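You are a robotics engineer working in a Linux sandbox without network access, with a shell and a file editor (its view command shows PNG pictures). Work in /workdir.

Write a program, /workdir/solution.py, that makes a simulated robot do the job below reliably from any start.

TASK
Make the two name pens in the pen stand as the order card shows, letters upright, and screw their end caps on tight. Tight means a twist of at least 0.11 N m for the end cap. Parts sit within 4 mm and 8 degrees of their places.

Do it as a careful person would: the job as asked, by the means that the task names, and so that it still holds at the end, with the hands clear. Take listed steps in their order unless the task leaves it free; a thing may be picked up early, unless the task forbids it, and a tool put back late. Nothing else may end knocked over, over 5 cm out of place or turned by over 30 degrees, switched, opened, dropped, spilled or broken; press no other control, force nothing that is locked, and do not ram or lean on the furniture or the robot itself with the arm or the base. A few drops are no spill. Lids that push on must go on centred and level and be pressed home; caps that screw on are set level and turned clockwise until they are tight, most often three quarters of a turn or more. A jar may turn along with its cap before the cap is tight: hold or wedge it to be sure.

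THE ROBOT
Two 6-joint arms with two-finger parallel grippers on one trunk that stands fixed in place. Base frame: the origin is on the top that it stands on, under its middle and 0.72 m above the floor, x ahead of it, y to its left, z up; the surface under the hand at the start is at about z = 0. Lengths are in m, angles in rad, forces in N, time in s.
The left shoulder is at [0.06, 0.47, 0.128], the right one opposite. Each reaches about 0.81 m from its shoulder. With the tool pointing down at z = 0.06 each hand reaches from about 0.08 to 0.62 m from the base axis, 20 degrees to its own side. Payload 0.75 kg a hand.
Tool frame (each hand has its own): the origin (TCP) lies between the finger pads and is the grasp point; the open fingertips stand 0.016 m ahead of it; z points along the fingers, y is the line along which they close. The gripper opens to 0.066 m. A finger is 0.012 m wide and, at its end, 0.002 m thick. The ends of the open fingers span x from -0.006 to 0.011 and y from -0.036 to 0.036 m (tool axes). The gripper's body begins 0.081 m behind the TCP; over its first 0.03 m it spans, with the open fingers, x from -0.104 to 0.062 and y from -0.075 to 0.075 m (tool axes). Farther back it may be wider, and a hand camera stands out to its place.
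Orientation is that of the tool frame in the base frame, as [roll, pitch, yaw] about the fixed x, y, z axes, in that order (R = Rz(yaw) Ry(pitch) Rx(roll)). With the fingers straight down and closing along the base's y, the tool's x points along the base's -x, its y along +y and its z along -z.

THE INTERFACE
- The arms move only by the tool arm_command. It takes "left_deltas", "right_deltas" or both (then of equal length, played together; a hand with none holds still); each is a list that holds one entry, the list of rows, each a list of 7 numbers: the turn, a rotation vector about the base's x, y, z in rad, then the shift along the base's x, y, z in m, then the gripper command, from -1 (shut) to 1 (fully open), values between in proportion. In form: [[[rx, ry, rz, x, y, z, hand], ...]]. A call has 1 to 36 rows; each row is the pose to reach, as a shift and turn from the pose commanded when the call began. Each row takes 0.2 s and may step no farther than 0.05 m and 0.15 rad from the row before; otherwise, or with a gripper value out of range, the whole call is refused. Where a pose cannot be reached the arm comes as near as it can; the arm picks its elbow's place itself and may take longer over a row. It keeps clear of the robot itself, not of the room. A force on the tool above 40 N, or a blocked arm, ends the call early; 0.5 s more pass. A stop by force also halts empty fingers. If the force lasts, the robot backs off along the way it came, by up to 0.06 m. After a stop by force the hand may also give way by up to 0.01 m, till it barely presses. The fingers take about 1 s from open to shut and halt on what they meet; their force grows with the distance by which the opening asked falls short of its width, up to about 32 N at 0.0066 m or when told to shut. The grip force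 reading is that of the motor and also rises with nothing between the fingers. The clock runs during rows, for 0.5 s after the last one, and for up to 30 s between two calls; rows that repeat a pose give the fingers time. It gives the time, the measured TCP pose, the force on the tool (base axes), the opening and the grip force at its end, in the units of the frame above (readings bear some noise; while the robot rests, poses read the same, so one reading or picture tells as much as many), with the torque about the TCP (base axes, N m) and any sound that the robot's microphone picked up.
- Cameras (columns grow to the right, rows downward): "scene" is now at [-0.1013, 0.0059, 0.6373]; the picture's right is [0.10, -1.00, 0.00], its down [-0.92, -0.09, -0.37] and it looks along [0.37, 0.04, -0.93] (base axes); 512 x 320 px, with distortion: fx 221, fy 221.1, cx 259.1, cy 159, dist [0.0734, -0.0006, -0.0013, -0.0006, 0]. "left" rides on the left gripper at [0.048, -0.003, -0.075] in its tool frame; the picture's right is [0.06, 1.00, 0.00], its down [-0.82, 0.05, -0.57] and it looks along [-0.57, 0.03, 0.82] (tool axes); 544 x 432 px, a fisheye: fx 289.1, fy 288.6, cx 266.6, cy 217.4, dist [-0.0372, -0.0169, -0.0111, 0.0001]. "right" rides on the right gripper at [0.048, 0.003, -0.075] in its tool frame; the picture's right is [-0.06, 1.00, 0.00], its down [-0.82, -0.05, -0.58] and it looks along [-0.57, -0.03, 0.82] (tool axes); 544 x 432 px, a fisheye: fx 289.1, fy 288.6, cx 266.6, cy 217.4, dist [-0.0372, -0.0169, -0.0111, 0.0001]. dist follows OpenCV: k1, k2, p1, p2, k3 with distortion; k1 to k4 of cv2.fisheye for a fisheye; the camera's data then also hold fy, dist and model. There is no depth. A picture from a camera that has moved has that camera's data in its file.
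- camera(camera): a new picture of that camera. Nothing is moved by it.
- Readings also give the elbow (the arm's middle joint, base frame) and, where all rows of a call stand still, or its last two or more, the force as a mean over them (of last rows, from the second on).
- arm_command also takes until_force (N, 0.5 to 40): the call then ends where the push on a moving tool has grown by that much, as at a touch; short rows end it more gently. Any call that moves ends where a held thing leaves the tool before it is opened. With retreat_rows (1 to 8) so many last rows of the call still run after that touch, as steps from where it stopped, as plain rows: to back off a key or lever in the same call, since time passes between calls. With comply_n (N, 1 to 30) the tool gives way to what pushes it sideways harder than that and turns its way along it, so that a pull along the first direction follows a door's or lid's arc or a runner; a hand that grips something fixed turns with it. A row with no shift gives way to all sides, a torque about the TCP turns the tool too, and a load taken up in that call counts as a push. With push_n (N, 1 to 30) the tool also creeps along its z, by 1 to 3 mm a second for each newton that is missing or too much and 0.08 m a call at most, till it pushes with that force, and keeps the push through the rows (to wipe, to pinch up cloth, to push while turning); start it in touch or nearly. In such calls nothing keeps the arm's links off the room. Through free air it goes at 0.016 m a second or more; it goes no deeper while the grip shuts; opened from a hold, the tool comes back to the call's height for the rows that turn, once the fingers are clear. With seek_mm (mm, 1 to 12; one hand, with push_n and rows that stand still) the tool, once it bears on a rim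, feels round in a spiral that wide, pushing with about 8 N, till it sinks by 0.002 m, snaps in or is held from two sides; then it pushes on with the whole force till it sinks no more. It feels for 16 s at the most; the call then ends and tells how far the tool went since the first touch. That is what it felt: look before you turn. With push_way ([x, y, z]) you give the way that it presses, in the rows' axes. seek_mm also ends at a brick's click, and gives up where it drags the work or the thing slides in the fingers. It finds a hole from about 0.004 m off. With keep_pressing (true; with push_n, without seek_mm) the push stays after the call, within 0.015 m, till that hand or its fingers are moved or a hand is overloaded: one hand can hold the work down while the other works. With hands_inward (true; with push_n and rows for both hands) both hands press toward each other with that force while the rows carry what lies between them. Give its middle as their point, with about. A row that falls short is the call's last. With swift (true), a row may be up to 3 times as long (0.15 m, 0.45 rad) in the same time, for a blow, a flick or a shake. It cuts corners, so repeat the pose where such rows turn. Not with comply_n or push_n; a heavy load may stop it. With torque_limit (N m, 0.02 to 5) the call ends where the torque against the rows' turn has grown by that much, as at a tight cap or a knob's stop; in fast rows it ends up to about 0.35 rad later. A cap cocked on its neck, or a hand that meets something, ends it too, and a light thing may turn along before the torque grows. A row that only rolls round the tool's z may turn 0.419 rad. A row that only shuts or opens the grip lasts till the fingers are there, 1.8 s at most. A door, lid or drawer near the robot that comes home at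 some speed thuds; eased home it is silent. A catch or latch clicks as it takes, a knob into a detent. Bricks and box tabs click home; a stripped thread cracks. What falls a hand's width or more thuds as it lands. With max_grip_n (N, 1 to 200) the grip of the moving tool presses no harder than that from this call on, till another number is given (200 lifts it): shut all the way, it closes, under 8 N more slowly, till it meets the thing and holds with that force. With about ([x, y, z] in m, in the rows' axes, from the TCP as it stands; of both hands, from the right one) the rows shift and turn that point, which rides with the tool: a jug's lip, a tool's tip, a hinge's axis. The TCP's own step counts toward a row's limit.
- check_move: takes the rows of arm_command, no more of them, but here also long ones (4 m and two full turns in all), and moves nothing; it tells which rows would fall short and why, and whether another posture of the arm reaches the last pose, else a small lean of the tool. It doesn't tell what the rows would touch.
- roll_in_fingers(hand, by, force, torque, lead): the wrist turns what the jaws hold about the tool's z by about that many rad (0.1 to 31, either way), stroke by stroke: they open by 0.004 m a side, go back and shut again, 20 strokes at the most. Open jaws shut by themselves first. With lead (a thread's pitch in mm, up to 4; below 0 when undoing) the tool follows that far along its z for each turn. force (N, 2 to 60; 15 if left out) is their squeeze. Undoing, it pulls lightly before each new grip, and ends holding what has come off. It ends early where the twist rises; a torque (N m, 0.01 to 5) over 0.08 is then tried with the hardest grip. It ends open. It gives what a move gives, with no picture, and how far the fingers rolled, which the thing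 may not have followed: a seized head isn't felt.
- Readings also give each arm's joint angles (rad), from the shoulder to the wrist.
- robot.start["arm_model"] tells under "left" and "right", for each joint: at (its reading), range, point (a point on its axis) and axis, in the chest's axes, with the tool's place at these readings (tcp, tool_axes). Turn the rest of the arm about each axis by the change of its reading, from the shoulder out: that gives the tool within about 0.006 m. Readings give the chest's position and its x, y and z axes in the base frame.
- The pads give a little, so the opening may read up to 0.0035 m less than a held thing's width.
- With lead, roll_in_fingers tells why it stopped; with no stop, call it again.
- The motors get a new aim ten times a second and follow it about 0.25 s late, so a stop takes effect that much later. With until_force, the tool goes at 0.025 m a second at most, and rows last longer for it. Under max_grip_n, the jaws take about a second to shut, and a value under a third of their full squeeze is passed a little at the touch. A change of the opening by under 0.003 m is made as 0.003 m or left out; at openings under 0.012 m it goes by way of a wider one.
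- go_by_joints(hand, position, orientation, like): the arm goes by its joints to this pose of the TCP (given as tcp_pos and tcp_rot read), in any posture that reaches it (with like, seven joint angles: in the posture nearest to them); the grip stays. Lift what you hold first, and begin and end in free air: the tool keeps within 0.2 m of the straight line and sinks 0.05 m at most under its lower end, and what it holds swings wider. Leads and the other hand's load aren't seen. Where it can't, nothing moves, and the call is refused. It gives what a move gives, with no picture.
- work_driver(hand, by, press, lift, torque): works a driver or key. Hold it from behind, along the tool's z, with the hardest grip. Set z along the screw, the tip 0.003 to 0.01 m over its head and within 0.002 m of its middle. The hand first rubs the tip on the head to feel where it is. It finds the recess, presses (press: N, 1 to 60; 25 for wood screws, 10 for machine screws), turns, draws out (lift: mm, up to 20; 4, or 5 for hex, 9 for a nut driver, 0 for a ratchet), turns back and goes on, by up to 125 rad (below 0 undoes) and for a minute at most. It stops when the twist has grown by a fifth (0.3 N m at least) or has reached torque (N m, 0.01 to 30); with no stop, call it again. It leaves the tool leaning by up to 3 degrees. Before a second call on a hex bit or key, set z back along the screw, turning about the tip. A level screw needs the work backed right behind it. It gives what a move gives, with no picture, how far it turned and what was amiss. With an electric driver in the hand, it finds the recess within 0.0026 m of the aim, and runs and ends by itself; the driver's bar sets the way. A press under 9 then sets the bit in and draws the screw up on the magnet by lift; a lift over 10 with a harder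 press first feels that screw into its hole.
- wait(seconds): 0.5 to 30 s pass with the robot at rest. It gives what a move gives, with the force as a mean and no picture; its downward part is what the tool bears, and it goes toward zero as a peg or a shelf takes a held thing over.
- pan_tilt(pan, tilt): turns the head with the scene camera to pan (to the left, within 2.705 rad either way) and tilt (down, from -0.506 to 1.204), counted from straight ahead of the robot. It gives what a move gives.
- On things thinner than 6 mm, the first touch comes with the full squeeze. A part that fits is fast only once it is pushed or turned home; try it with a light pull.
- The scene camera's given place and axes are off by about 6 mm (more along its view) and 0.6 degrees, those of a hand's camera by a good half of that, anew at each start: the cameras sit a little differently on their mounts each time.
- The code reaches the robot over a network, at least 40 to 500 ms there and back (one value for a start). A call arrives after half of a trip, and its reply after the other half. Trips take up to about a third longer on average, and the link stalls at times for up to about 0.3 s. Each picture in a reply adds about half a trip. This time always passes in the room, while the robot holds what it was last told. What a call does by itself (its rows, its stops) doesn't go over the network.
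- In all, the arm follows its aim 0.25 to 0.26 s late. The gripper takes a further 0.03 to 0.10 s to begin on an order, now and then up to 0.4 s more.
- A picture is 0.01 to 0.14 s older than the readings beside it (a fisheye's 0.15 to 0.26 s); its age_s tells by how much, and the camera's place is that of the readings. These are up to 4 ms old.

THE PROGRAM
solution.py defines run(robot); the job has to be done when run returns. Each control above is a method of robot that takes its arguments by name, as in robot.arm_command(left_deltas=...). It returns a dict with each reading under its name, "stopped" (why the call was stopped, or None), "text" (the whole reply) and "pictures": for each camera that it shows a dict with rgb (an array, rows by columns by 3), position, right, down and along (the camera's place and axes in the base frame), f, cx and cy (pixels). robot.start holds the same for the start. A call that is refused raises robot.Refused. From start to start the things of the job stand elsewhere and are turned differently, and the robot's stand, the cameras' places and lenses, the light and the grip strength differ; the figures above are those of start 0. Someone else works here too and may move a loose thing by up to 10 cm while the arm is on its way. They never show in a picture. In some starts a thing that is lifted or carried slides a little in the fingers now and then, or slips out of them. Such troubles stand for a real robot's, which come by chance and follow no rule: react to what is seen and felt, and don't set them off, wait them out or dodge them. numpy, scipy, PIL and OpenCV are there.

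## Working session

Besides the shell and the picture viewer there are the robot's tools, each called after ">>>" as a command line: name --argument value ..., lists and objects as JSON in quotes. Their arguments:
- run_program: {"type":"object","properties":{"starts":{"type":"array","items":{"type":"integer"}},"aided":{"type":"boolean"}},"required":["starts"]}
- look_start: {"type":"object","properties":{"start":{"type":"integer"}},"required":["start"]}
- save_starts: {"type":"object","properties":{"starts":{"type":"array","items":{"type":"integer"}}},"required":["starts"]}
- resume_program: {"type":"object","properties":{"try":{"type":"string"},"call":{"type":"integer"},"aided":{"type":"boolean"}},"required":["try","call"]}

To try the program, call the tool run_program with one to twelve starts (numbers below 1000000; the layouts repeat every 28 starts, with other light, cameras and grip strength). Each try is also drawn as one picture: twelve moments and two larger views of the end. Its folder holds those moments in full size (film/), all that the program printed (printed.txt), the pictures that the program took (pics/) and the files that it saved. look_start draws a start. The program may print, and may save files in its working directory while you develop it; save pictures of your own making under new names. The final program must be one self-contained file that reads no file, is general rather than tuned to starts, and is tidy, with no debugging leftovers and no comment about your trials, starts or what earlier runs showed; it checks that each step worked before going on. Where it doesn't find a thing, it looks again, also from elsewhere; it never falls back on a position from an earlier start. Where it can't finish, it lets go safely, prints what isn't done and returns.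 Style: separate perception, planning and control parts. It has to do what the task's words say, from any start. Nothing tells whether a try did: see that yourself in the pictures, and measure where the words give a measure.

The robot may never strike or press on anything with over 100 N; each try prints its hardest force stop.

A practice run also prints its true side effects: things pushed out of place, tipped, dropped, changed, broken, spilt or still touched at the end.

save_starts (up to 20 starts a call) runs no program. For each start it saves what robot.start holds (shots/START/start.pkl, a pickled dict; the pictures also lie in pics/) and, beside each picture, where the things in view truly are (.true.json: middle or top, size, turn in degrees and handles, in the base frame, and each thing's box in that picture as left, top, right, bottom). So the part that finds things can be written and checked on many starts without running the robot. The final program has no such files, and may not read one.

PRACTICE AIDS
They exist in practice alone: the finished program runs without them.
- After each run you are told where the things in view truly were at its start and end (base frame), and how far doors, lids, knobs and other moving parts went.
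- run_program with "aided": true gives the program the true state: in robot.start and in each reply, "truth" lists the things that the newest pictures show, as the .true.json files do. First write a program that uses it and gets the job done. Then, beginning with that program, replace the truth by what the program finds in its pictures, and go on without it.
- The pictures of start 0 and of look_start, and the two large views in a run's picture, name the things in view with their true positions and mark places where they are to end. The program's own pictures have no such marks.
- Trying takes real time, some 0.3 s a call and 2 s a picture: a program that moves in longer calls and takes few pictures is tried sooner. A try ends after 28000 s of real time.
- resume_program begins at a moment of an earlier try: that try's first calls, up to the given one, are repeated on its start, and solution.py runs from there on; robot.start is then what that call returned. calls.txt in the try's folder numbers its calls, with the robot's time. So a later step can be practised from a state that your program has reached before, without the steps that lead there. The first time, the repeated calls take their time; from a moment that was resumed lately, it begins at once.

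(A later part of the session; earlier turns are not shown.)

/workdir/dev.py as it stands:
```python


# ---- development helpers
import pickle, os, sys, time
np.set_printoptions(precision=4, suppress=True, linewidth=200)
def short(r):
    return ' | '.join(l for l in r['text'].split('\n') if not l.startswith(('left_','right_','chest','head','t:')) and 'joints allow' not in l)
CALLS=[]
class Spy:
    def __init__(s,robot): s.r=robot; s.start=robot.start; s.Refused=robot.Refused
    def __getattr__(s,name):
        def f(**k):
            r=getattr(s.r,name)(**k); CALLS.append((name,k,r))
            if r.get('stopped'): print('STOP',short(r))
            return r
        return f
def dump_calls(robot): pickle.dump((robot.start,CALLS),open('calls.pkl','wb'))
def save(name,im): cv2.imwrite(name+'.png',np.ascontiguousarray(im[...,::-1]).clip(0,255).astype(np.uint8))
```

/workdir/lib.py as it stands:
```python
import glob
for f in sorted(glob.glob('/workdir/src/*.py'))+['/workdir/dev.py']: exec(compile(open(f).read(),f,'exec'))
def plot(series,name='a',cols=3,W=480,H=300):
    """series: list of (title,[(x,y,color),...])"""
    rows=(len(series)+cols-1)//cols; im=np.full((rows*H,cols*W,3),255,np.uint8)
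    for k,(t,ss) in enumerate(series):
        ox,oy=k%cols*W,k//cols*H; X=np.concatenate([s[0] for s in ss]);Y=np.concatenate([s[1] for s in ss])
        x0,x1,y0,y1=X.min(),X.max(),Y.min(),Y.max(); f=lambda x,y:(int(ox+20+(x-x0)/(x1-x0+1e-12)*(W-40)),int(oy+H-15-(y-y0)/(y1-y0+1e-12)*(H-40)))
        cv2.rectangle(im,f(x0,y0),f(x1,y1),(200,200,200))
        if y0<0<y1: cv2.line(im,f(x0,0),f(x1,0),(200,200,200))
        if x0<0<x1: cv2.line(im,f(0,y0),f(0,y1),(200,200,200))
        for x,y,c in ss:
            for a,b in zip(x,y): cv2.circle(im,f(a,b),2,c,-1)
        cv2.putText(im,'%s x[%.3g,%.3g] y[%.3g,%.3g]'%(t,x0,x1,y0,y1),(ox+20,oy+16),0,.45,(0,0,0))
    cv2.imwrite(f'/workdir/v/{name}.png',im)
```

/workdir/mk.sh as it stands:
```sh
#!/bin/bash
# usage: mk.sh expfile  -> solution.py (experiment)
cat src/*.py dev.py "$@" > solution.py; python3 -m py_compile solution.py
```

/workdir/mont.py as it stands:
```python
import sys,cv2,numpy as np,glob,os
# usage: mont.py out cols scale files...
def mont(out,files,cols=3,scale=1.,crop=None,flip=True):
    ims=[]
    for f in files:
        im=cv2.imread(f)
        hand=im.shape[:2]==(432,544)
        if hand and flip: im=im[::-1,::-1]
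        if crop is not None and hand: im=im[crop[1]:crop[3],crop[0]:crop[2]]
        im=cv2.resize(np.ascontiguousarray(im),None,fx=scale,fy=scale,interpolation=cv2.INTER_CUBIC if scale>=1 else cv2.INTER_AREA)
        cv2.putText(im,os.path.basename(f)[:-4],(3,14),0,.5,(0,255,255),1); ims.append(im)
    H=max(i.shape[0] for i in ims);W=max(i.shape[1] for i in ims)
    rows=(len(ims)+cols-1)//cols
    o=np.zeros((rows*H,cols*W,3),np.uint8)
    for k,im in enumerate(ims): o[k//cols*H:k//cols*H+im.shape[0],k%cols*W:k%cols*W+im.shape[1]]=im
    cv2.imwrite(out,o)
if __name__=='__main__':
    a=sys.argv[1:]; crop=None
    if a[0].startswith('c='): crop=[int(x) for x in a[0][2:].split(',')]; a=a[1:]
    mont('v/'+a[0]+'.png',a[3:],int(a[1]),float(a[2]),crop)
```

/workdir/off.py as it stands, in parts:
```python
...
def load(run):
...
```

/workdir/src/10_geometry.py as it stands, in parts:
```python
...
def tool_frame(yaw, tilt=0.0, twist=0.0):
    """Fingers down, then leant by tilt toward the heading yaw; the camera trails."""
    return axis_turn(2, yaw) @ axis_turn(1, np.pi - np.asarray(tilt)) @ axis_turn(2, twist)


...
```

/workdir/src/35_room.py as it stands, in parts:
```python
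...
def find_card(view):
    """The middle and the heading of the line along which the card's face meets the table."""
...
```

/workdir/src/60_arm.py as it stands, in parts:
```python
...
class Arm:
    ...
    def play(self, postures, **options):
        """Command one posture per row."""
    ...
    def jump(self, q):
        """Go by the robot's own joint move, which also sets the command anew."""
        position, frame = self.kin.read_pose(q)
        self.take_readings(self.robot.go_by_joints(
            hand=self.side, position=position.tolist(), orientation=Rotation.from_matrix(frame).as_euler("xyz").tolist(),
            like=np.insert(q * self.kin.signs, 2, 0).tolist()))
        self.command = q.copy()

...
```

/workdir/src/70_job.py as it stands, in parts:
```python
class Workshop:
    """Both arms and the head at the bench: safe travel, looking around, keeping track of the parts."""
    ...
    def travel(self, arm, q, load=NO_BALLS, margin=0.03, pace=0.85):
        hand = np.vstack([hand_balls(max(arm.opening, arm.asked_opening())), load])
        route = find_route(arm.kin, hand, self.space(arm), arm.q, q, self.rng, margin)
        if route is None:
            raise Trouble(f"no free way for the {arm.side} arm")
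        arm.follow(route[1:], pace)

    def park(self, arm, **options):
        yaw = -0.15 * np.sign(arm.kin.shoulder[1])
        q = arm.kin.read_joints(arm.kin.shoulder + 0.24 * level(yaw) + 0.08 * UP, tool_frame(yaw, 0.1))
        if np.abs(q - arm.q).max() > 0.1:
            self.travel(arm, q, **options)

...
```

```bash
cd /workdir; cat runs/023_start2/printed.txt; ls runs/022_start2/pics runs/023_start2/pics | grep png | head -20; python3 mont.py c=150,120,400,432 a 4 1.4 $(ls runs/022_start2/pics/*left.png) $(ls runs/023_start2/pics/*left.png | head -3)
```

```text
0 2 tip [ -1.6   3.9 149.6] before [0.3 0.1 9.5] after [0.5 0.  1.1] [ 0.4 -0.8  0.8]
1 7 tip [ -0.7   4.7 149.9] before [ 1.4 -0.2  9.3] after [ 2.1 -2.   6.9] [-1.7  2.8  3.1]
2 7 tip [ -2.    4.3 148.7] before [-0.9 -0.   9.2] after [ 0.2 -1.2  0.2] [-1.2  1.8 -0.4]
3 7 tip [ -1.2   4.6 149.5] before [0.6 0.9 9.8] after [ 0.8  0.4 -0.6] [ 0.7 -1.5 -0.7]
4 7 tip [ -3.2  -0.7 148.6] before [-0.1 -0.7  9. ] after [ 0.4 -1.3  0.6] [-0.4  0.2  0. ]
5 5 tip [ -2.8  -1.  148.2] before [ 1.5  0.1 11.2] after [ 2.4 -1.7  8.5] [-1.4 -0.2  2. ]
6 7 tip [ -1.8  -1.  147.4] before [-1.2 -0.3 10.4] after [-0.8 -1.2  3.2] [-0.2  1.9 -0.9]
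7 6 tip [ -2.2  -1.2 148.3] before [-0.3  1.7 10. ] after [1.1 0.2 0.1] [-0.5 -0.3 -0.7]
8 1 tip [ -2.   -1.1 148.4] before [-0.1 -1.3 10.4] after [ 0.9 -2.6  0.8] [ 2.  -3.   1.9]
9 2 tip [ -1.4  -0.6 148.6] before [ 2.3 -0.1  9.8] after [ 3.2 -1.5  8.2] [-4.2  4.2  2.1]
10 7 tip [ -2.7  -0.3 149.2] before [0.2 1.3 9. ] after [-0.8  0.4  1.3] [-1.3  2.2 -0.5]
11 7 tip [ -1.5  -0.6 148.5] before [-2.  -0.4  9.3] after [-1.4 -1.2 -0.9] [-2.7  4.1 -3.1]
12 4 tip [ -1.9  -0.9 148.8] before [ 0.3 -1.8 10.8] after [ 1.1 -3.5  7.8] [-0.2  0.1  5.1]
13 2 tip [ -1.6  -0.1 147.8] before [ 3.  -0.1  9.3] after [ 3.6 -1.2  9. ] [-3.1  4.1  3.2]
14 7 tip [ -3.   -0.7 148.9] before [-0.1  3.6  8.4] after [0.1 2.6 1.2] [-1.4  3.  -1.5]
082_right.png
083_left.png
084_right.png
096_left.png
097_right.png
099_right.png
101_left.png
102_right.png
107_right.png
109_right.png
110_left.png
112_left.png
113_right.png
125_right.png
127_right.png
128_left.png
131_left.png
132_right.png
143_right.png
146_right.png
```

View /workdir/v/a.png

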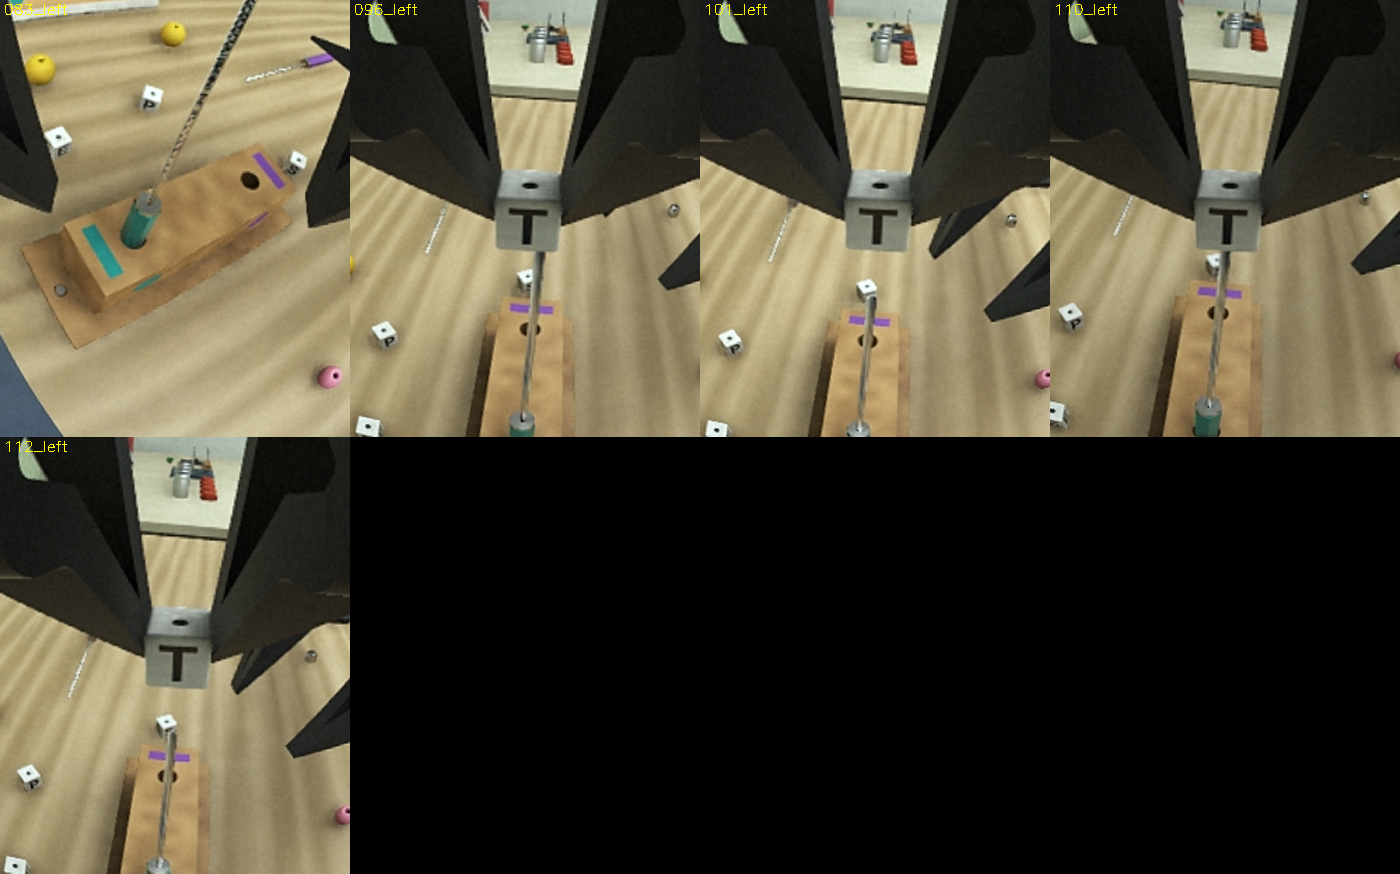

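```bash
cd /workdir; ls exp old; for r in 012 013 019 020; do echo == $r; cut -c1-260 runs/${r}_start2/printed.txt | head -22; done
```

```text
exp:
b1.py
b2.py
c1.py
c2.py
c3.py
c4.py
c5.py
c6.py
c7.py
c8.py
c9.py
common.py
fric.py
p1.py
p2.py
p3.py
s1.py

old:
an1.py
an2.py
an3.py
an4.py
an5.py
an6.py
an7.py
dist.py
== 012
gbj left [ 1.53  0.05  2.3  -1.43  0.69  2.  ] [ -2.   2.  -3.  12.   2. -12.] F [-0.8, -0.4, 2.6] w 0.0659 gf 0.0 t 9.5 
gbj right [ 0.76  0.12  1.98 -0.22  1.34 -0.71] [ 2. 24. -1.  6.  2. -1.] F [4.1, 4.5, -0.8] w 0.0659 gf 0.0 t 11.4 
 right [ 0.302  -0.2904  0.0482] [[-0.4, 0.5, -1.9], [-0.3, 0.2, -2.7], [-1.5, -0.8, -2.1]] deg [-0.4  0.4  0.1] F [-0.8, 0.4, -0.4] w 0.0329 gf 0.1 t 13.7 
 right [ 0.302  -0.2904  0.0182] [[-0.5, 0.1, 0.5]] deg [0.  0.1 0.1] F [1.4, 1.0, 1.6] w 0.0329 gf 0.0 t 15.1 
grip -1 [ 0.3014 -0.2906  0.0169] F [-1.5, -0.2, 4.3] w 0.0115 gf 33.5 t 16.2 
 right [ 0.3014 -0.2906  0.1369] [[-2.4, -2.1, -10.4]] deg [-1.2  1.2  0.1] F [1.5, 0.9, -3.8] w 0.0115 gf 33.3 t 17.6 
Traceback (most recent call last):
  File "solution.py", line 154, in run
    gbj(a,h,HT+[0,0,.06]-R@bot,R,[1.1,0,2.3,0,-.5,0])
    ~~~^^^^^^^^^^^^^^^^^^^^^^^^^^^^^^^^^^^^^^^^^^^^^^
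  File "solution.py", line 106, in gbj
    r=a.r.go_by_joints(hand=h,position=P.tolist(),orientation=Rot.from_matrix(Q).as_euler('xyz').tolist(),like=np.insert(q,2,0).tolist()); a.cmd[h]=(P,Q); a.rec(r,'gbj')
Refused: it found no way there; nothing moved
== 013
[0.2028 0.0914 0.0921]
[0.265, 0.03, 0.165] it found no way there; nothing moved
[0.25, -0.05, 0.165] it found no way there; nothing moved
[0.265, 0.03, 0.165] right hand would fall short: row 1 (row 1: the arm can't take that pose from this posture; short by 0.047 m and 0.244 rad; another posture of the arm reaches the last pose)
[0.265, 0.03, 0.1] right hand would fall short: row 1 (row 1: the arm can't take that pose from this posture; short by 0.066 m and 0.332 rad; another posture of the arm reaches the last pose)
[0.24, 0.06, 0.1] right hand would fall short: row 1 (row 1: the arm can't take that pose from this posture; short by 0.074 m and 0.332 rad; another posture of the arm reaches the last pose)
[0.22, 0.08, 0.1] every row is in reach
[0.2, 0.1, 0.085] right hand would fall short: row 1 (row 1: the arm can't take that pose from this posture; short by 0.091 m and 0.367 rad; another posture of the arm reaches the last pose)
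[0.2, 0.1, 0.15] right hand would fall short: row 1 (row 1: the arm can't take that pose from this posture; short by 0.059 m and 0.244 rad; another posture of the arm reaches the last pose)
== 019
vert [ 1.0972  0.5419  0.8671  0.0389  1.776  -0.0849]
cart mean [ 0.03 -0.06 -5.36] sd [0.24 0.47 1.21] dq [ -0.   -2.1  21.7   0.2 -18.1   0.5] [0.4 2.5 5.7 0.5 3.2 1.1] arr [  1.3   1.  -17.2] [0.2 0.5 1.5]
sh mean [ 0.    0.04 -1.07] sd [0.31 0.43 1.09] dq [ 0.2 -0.4  4.3 -0.4 -3.8  0.1] [0.6 1.  4.4 0.9 3.4 0.8] arr [  1.2  -0.  -18.1] [0.5 0.8 1.5]
shrelax mean [ 0.04 -0.53 -2.08] sd [0.37 0.47 1.66] dq [-0.2 -0.8  8.4 -0.7 -4.9 -0.3] [0.8 1.4 7.  1.1 4.7 0.8] arr [  1.9  -1.  -16.9] [0.6 0.7 1.5]
gbj mean [ 0.07  0.12 -0.16] sd [0.16 0.24 0.33] dq [-0.1  0.2  0.1  0.1 -0.7 -0. ] [0.2 0.8 1.5 0.3 2.1 0.9] arr [  1.1   0.8 -17.6] [0.7 0.6 1.2]
push mean [-0.   -0.06 -0.3 ] sd [0.1  0.22 0.59] dq [-0.1 -1.   2.7  0.  -2.1 -0.1] [0.1 1.2 3.6 0.1 2.7 0.3] arr [  1.4   0.9 -18.2] [0.9 0.6 0.8]
wait mean [-0.34 -0.58  1.53] sd [0.24 0.23 0.65] dq [ 0.2 -5.9  4.9 -0.5 -2.4  0. ] [0.7 1.8 1.8 0.9 1.4 0.9] arr [  1.3   0.7 -15.8] [0.6 0.7 2.1]
relax mean [-0.14 -0.16 -0.18] sd [0.18 0.29 1.09] dq [ 0.2  0.2  0.2 -0.3  0.9  0.3] [0.3 1.2 4.5 0.7 3.6 0.6] arr [  0.6   0.8 -17.4] [0.3 0.6 1.6]
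tilt [ 0.972   0.1639  1.5655  0.4415  0.983  -0.7443]
cart mean [-0.04 -0.27 -3.63] sd [0.3  0.36 0.93] dq [  0.    0.1  12.7   3.8 -13.8  -7.4] [0.6 0.6 3.1 1.6 2.9 2.9] arr [-0.  -1.7 -7.4] [1.2 1.2 2.5]
sh mean [-0.24  0.22 -1.62] sd [0.59 0.46 1.37] dq [ 0.3  0.7  5.   3.2 -5.9 -4. ] [0.6 1.7 3.6 4.  3.8 4.5] arr [ 1.1 -2.7 -8.5] [0.7 0.7 2. ]
shrelax mean [-0.18 -0.99 -2.41] sd [0.73 0.76 1.32] dq [-0.6  0.6  5.8  0.1 -1.5 -4.4] [1.6 1.  4.1 1.6 3.6 4. ] arr [ 1.1 -3.2 -8.7] [0.7 0.9 1.4]
gbj mean [ 0.23  0.07 -0.21] sd [0.16 0.18 0.16] dq [-0.   0.3  0.4 -0.5 -1.5 -1. ] [0.4 0.6 1.  1.3 1.4 1.4] arr [ 0.2 -0.9 -7.8] [0.7 0.8 1.4]
push mean [-0.05 -0.11 -0.36] sd [0.1  0.18 0.45] dq [-0.1  0.   1.1  0.3 -0.7 -0.7] [0.3 0.7 1.7 1.  1.7 1.2] arr [ 1.1 -0.6 -9.4] [0.6 1.  1.5]
wait mean [-0.54 -0.44 -1.64] sd [0.37 0.15 0.51] dq [ 0.3  0.2  4.5  1.1 -1.7 -0.2] [0.8 1.4 1.1 0.8 1.6 1.1] arr [ 0.4 -0.8 -7.4] [0.6 0.6 1.6]
relax mean [-0.13 -0.08 -0.19] sd [0.3  0.17 0.25] dq [ 0.1  0.1  0.2 -0.2  0.5 -0.3] [0.4 0.4 1.3 1.  2.4 1.4] arr [ 0.5 -0.8 -7. ] [0.7 0.6 1.6]
== 020
0.01, -0.01]
right_grip_width: 0.0115
right_grip_force: 33.2
right_joint angles: [1.393, 0.346, 0.0, 1.761, -1.342, 0.714, 1.805]
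right_elbow: [0.0882, -0.315, 0.3901]
chest position: [0.0002, -0.0, 0.1281]
chest axes: [[1.0, 0.0, 0.0], [0.0, 1.0, 0.0], [0.0, 0.0, 1.0]]
head pan, tilt: [0.11, 1.107] [36.2, 37.0, 37.8, 38.5, 39.3]
```

```bash
cd /workdir; cat exp/fric.py | cut -c1-250; cat exp/p2.py | cut -c1-260; cat exp/p1.py | cut -c1-260
```

```text
def run(robot):
    L,R=setup(robot,2); rng=np.random.default_rng(0)
    for a,o,s in((L,R,1),(R,L,-1)):
        a.jump(a.q); a.jump(a.kin.joints(np.array([.3,.35*s,.2]),tool_frame(-.5*s)))
    for a,s in((L,1),(R,-1)):
        for i in range(22):
            while 1:
                r=rng.uniform(.2,.6); az=-s*rng.uniform(.2,1.2); p=a.kin.shoulder*[1,1,0]+r*level(np.array(az))+[0,0,rng.uniform(.1,.22)]
                q=a.kin.joints(p,tool_frame(az+rng.uniform(-.9,.9),rng.uniform(0,.8)))
                if a.kin.room(q)>.05 and p[0]<.38 and p[0]>.15 and p[1]*s>-.02: break
            a.follow([q],pace=.8); a.play([q]*3)
            F=a.pose()[1]
            a.follow([a.kin.joints(p-[0,0,.025],F)],pace=.25); a.play([a.command]*3)
            for k in range(2):
                a.follow([a.command+rng.normal(0,.02,6)],pace=.2)
        a.follow([a.kin.joints(np.array([.3,.35*s,.2]),tool_frame(-.5*s))])
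    finish(L,R)
def run(robot):
    L,R=setup(robot,2,'/workdir/runs/016_start2/cmd.pkl'); bot,ax=pickle.load(open('/workdir/runs/016_start2/pen.pkl','rb'))
    ims=[]; H={}
    def measure(first=False):
        A=[];b=[];row=[];lean=[]
        for a in (L,R):
            v=a.look(); e=sideways(v,HT)
            if first: H[a]=fit_outline([v],HOLE,HT,np.eye(3),shifts(X*.003,Y*.003),dark)
            h=H[a]
            f=fit_outline([v],BARREL,R.point(bot),np.eye(3),shifts(e*.005,UP*.004)+turns(np.cross(UP,e)*.1)+swelling(.0007),teal,lambda v,p,n:n[:,2]<.5)
            A.append(e[:2]); b.append((h.position-f.position)@e); lean.append(f.position[2]-HT[2])
            row.append(draw(v,HT,[(HOLE,h),(BARREL,f)],z=(-.008,.03),res=.0002))
        d=np.linalg.solve(A,b); print('err',(d*1e3).round(2),np.array(lean).round(4).tolist(),((R.q-R.command)*1e3).round(0),R.force,'%.4f'%(R.point(bot)[2]-HT[2])); ims.append(np.hstack(row)); return d
    d=measure(True); z=lambda:R.point(bot)[2]-HT[2]
    for att in range(4):
        for i in range(14):
            if np.linalg.norm(d)<.0004 and z()<.003: break
            draw_step(R,bot,d,.0015-z()); d=measure()
        print('down'); draw_step(R,bot,np.zeros(2),-.008); d=measure()
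        if z()<-.0035: break
    else: return
    for k in range(2): line(R,R.kin.pose(R.command)[0]-[0,0,.009],pace=.1); print(info(R),z())
    R.set_opening(.02); print(info(R)); R.set_opening(.04)
    line(R,R.kin.pose(R.command)[0]-R.pose()[1][:,2]*.05)
    save('al',np.hstack(ims[-4:]))
    T=HT+[0,0,.15]; pen=[balls_along(HT,T,.01)]
    travel(L,R,watch(L,R,T,(1.8,2.4),extra=pen),extra=pen); travel(R,L,watch(R,L,T,(-2.9,-2.2),extra=pen),extra=pen)
    vs=[L.look(),R.look()]; save('tip',np.hstack([side(v,T,.012,(-.02,.012),.00008)[0] for v in vs]))
    print(info(L)); finish(L,R)
def run(robot):
    L,R=setup(robot,2)
    for a in (L,R): a.jump(a.q)
    F=tool_frame(np.pi/2,-.5); g=np.array([.302,-.265-.095+.013+.036,.0055]); tip=np.array([.003,0,.0105])
    p=g-F@tip; print(p)
    R.grip=0.; travel(R,L,R.kin.joints(p+[0,0,.04],F)); line(R,p+[0,0,.015]); e=p+[0,0,.015]-R.pose()[0]; print(e)
    line(R,p+e); print(info(R)); R.set_opening(0); print(info(R))
    P,Fr=R.pose(); bot=Fr.T@(np.array([P[0],-.265-.095+.013,.0055])-P); ax=Fr.T@[0,1,0]; print(bot,ax)
    load=balls_along(bot-.012*ax,bot+.178*ax,.007)
    line(R,p+[0,0,.08],pace=.4)
    F=tool_frame(.6,1.07); q=R.kin.joints(HT+[0,0,.02]-F@bot,F)
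    c,r=arm_balls(R.kin,q,np.vstack([hand_balls(.011),load]))
    travel(L,R,watch(L,R,HT+[0,0,.015],(.6+np.pi/2-.3,.6+np.pi/2+.3),extra=[np.c_[c,r]]))
    travel(R,L,R.kin.joints(HT+[0,0,.045]-F@bot,F),load)
    line(R,HT+[0,0,.02]-F@bot); print(info(R),R.point(bot)-HT)
    ims=[]
    for i in range(10):
        A=[];b=[];row=[];lean=[]
        for a in (L,R):
            v=a.look(); e=sideways(v,HT)
            h=fit_outline([v],HOLE,HT,np.eye(3),shifts(X*.003,Y*.003),dark)
            f=fit_outline([v],BARREL,R.point(bot),np.eye(3),shifts(e*.005,UP*.004)+turns(np.cross(UP,e)*.1),teal,lambda v,p,n:n[:,2]<.5)
            A.append(e[:2]); b.append((h.position-f.position)@e); lean.append((f.frame[:,2]@e,f.position[2]-HT[2],h.score,f.score))
            row.append(draw(v,HT,[(HOLE,h),(BARREL,f)],z=(-.008,.04),res=.00015))
        d=np.linalg.solve(A,b); print(i,'err',d*1e3,'seen-read',(HT[:2]-d-R.point(bot)[:2])*1e3,np.array(lean).round(4).tolist(),((R.q-R.command)*1e3).round(0)); ims.append(np.hstack(row))
        if np.linalg.norm(d)<.0002 and i>2: break
        R.play([R.command+nudge(R,bot,d)*.9])
    save('al',np.hstack([ims[0],ims[-1]]))
    pickle.dump((bot,ax),open('pen.pkl','wb')); finish(L,R)
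```

```bash
cd /workdir; cat > exp/f2.py <<'E'
def run(robot):
    robot=Spy(robot); w=Workshop(robot); L,R=w.arms; out={}
    w.bench.card=find_card(w.first_view)
    for a in w.arms: a.jump(a.q)
    w.park(R); w.park(L)
    q=L.kin.joints(np.array([.25,.05,.21]),tool_frame(-np.pi/2,.6)); w.travel(L,q); L.play([q]*3)
    for name,joints in (('wrist',[3,4,5]),('waist',[0]),('sh',[1]),('el',[2])):
        log=[]; m=np.zeros(6); m[joints]=1
        n=14 if name in('wrist','waist') else 18
        for d in [1]*n+[-1]*(2*n):
            L.play([L.command+m*d*.002]); log.append((L.command-q,L.q-q))
        L.play([q]); out[name]=np.array(log)
    pickle.dump(out,open('f.pkl','wb'))
E
./mk.sh exp/f2.py
```

```text
(no output)
```

>>> run_program --starts '[2]' --aided true

```text
start 2: the program ran to its end; ended at 162 s after 202 calls; force stops 0; side effects: none; picture: runs/037_start2/film.png
truly, at the start (base frame, m): teal pen middle [0.302, -0.265, 0.006], turned 180.0 degrees; letter bead middle [0.365, 0.041, 0.008], turned 6.0 degrees; letter bead middle [0.287, 0.193, 0.008], turned -123.0 degrees; letter bead middle [0.274, 0.147, 0.008], turned -139.0 degrees; letter bead middle [0.163, 0.142, 0.008], turned 24.0 degrees; letter bead middle [0.362, 0.081, 0.008], turned 112.0 degrees; letter bead middle [0.38, -0.049, 0.008], turned -133.0 degrees; pink round bead middle [0.123, -0.031, 0.007], turned 83.0 degrees; purple pen middle [0.376, -0.255, 0.006], turned -179.0 degrees; yellow round bead middle [0.435, 0.027, 0.011], turned 15.0 degrees; letter bead middle [0.336, 0.289, 0.008], turned 173.0 degrees; letter bead middle [0.108, 0.288, 0.008], turned -69.0 degrees; letter bead middle [0.405, 0.157, 0.008], turned 41.0 degrees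; letter bead middle [0.275, -0.134, 0.008], turned -150.0 degrees; yellow round bead middle [0.448, -0.118, 0.011], turned 35.0 degrees; end cap middle [0.105, -0.269, 0.007], turned 154.0 degrees
truly, at the end (base frame, m): teal pen middle [0.302, -0.265, 0.006], turned 180.0 degrees; letter bead middle [0.365, 0.041, 0.008], turned 6.0 degrees; letter bead middle [0.287, 0.193, 0.008], turned -123.0 degrees; letter bead middle [0.274, 0.147, 0.008], turned -139.0 degrees; letter bead middle [0.163, 0.142, 0.008], turned 24.0 degrees; letter bead middle [0.362, 0.081, 0.008], turned 112.0 degrees; letter bead middle [0.38, -0.049, 0.008], turned -133.0 degrees; pink round bead middle [0.123, -0.031, 0.007], turned 83.0 degrees; purple pen middle [0.376, -0.255, 0.006], turned -179.0 degrees; yellow round bead middle [0.435, 0.027, 0.011], turned 15.0 degrees; letter bead middle [0.336, 0.289, 0.008], turned 173.0 degrees; letter bead middle [0.108, 0.288, 0.008], turned -69.0 degrees; letter bead middle [0.405, 0.157, 0.008], turned 41.0 degrees; letter bead middle [0.275, -0.134, 0.008], turned -150.0 degrees; yellow round bead middle [0.448, -0.118, 0.011], turned 35.0 degrees; end cap middle [0.105, -0.269, 0.007], turned 154.0 degrees
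```

```bash
cd /workdir; python3 -c "
from lib import *
o=pickle.load(open(sorted(glob.glob('runs/*/f.pkl'))[-1],'rb'))
S=[]
for n,js in (('wrist',[3,4,5]),('waist',[0]),('sh',[1]),('el',[2])):
    for j in js:
        d=o[n]*1e3; t=np.arange(len(d)); S.append((f'j{j}',[(t,d[:,0,j],(200,200,200)),(t,d[:,1,j],(0,0,255))]))
plot(S,W=420,H=280)"
```

```text
(no output)
```

View /workdir/v/a.png

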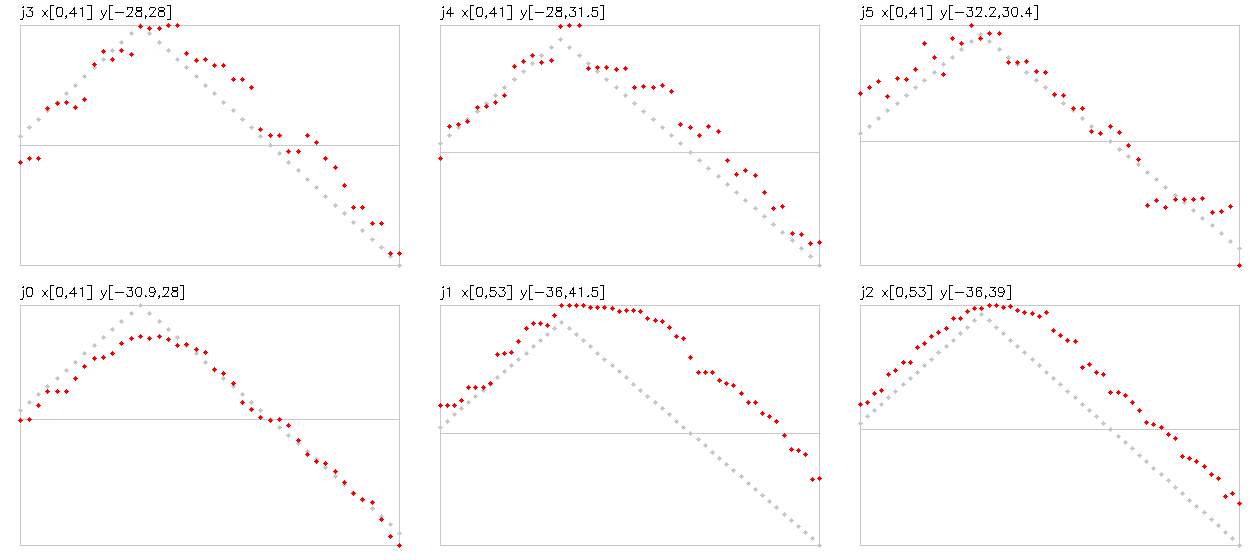

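```bash
cd /workdir; python3 mont.py c=120,60,440,432 a 4 1.1 $(ls runs/023_start2/pics/*right.png | head -4) $(ls runs/025_start2/pics/*.png runs/026_start2/pics/*.png| head -8)
```

```text
(no output)
```

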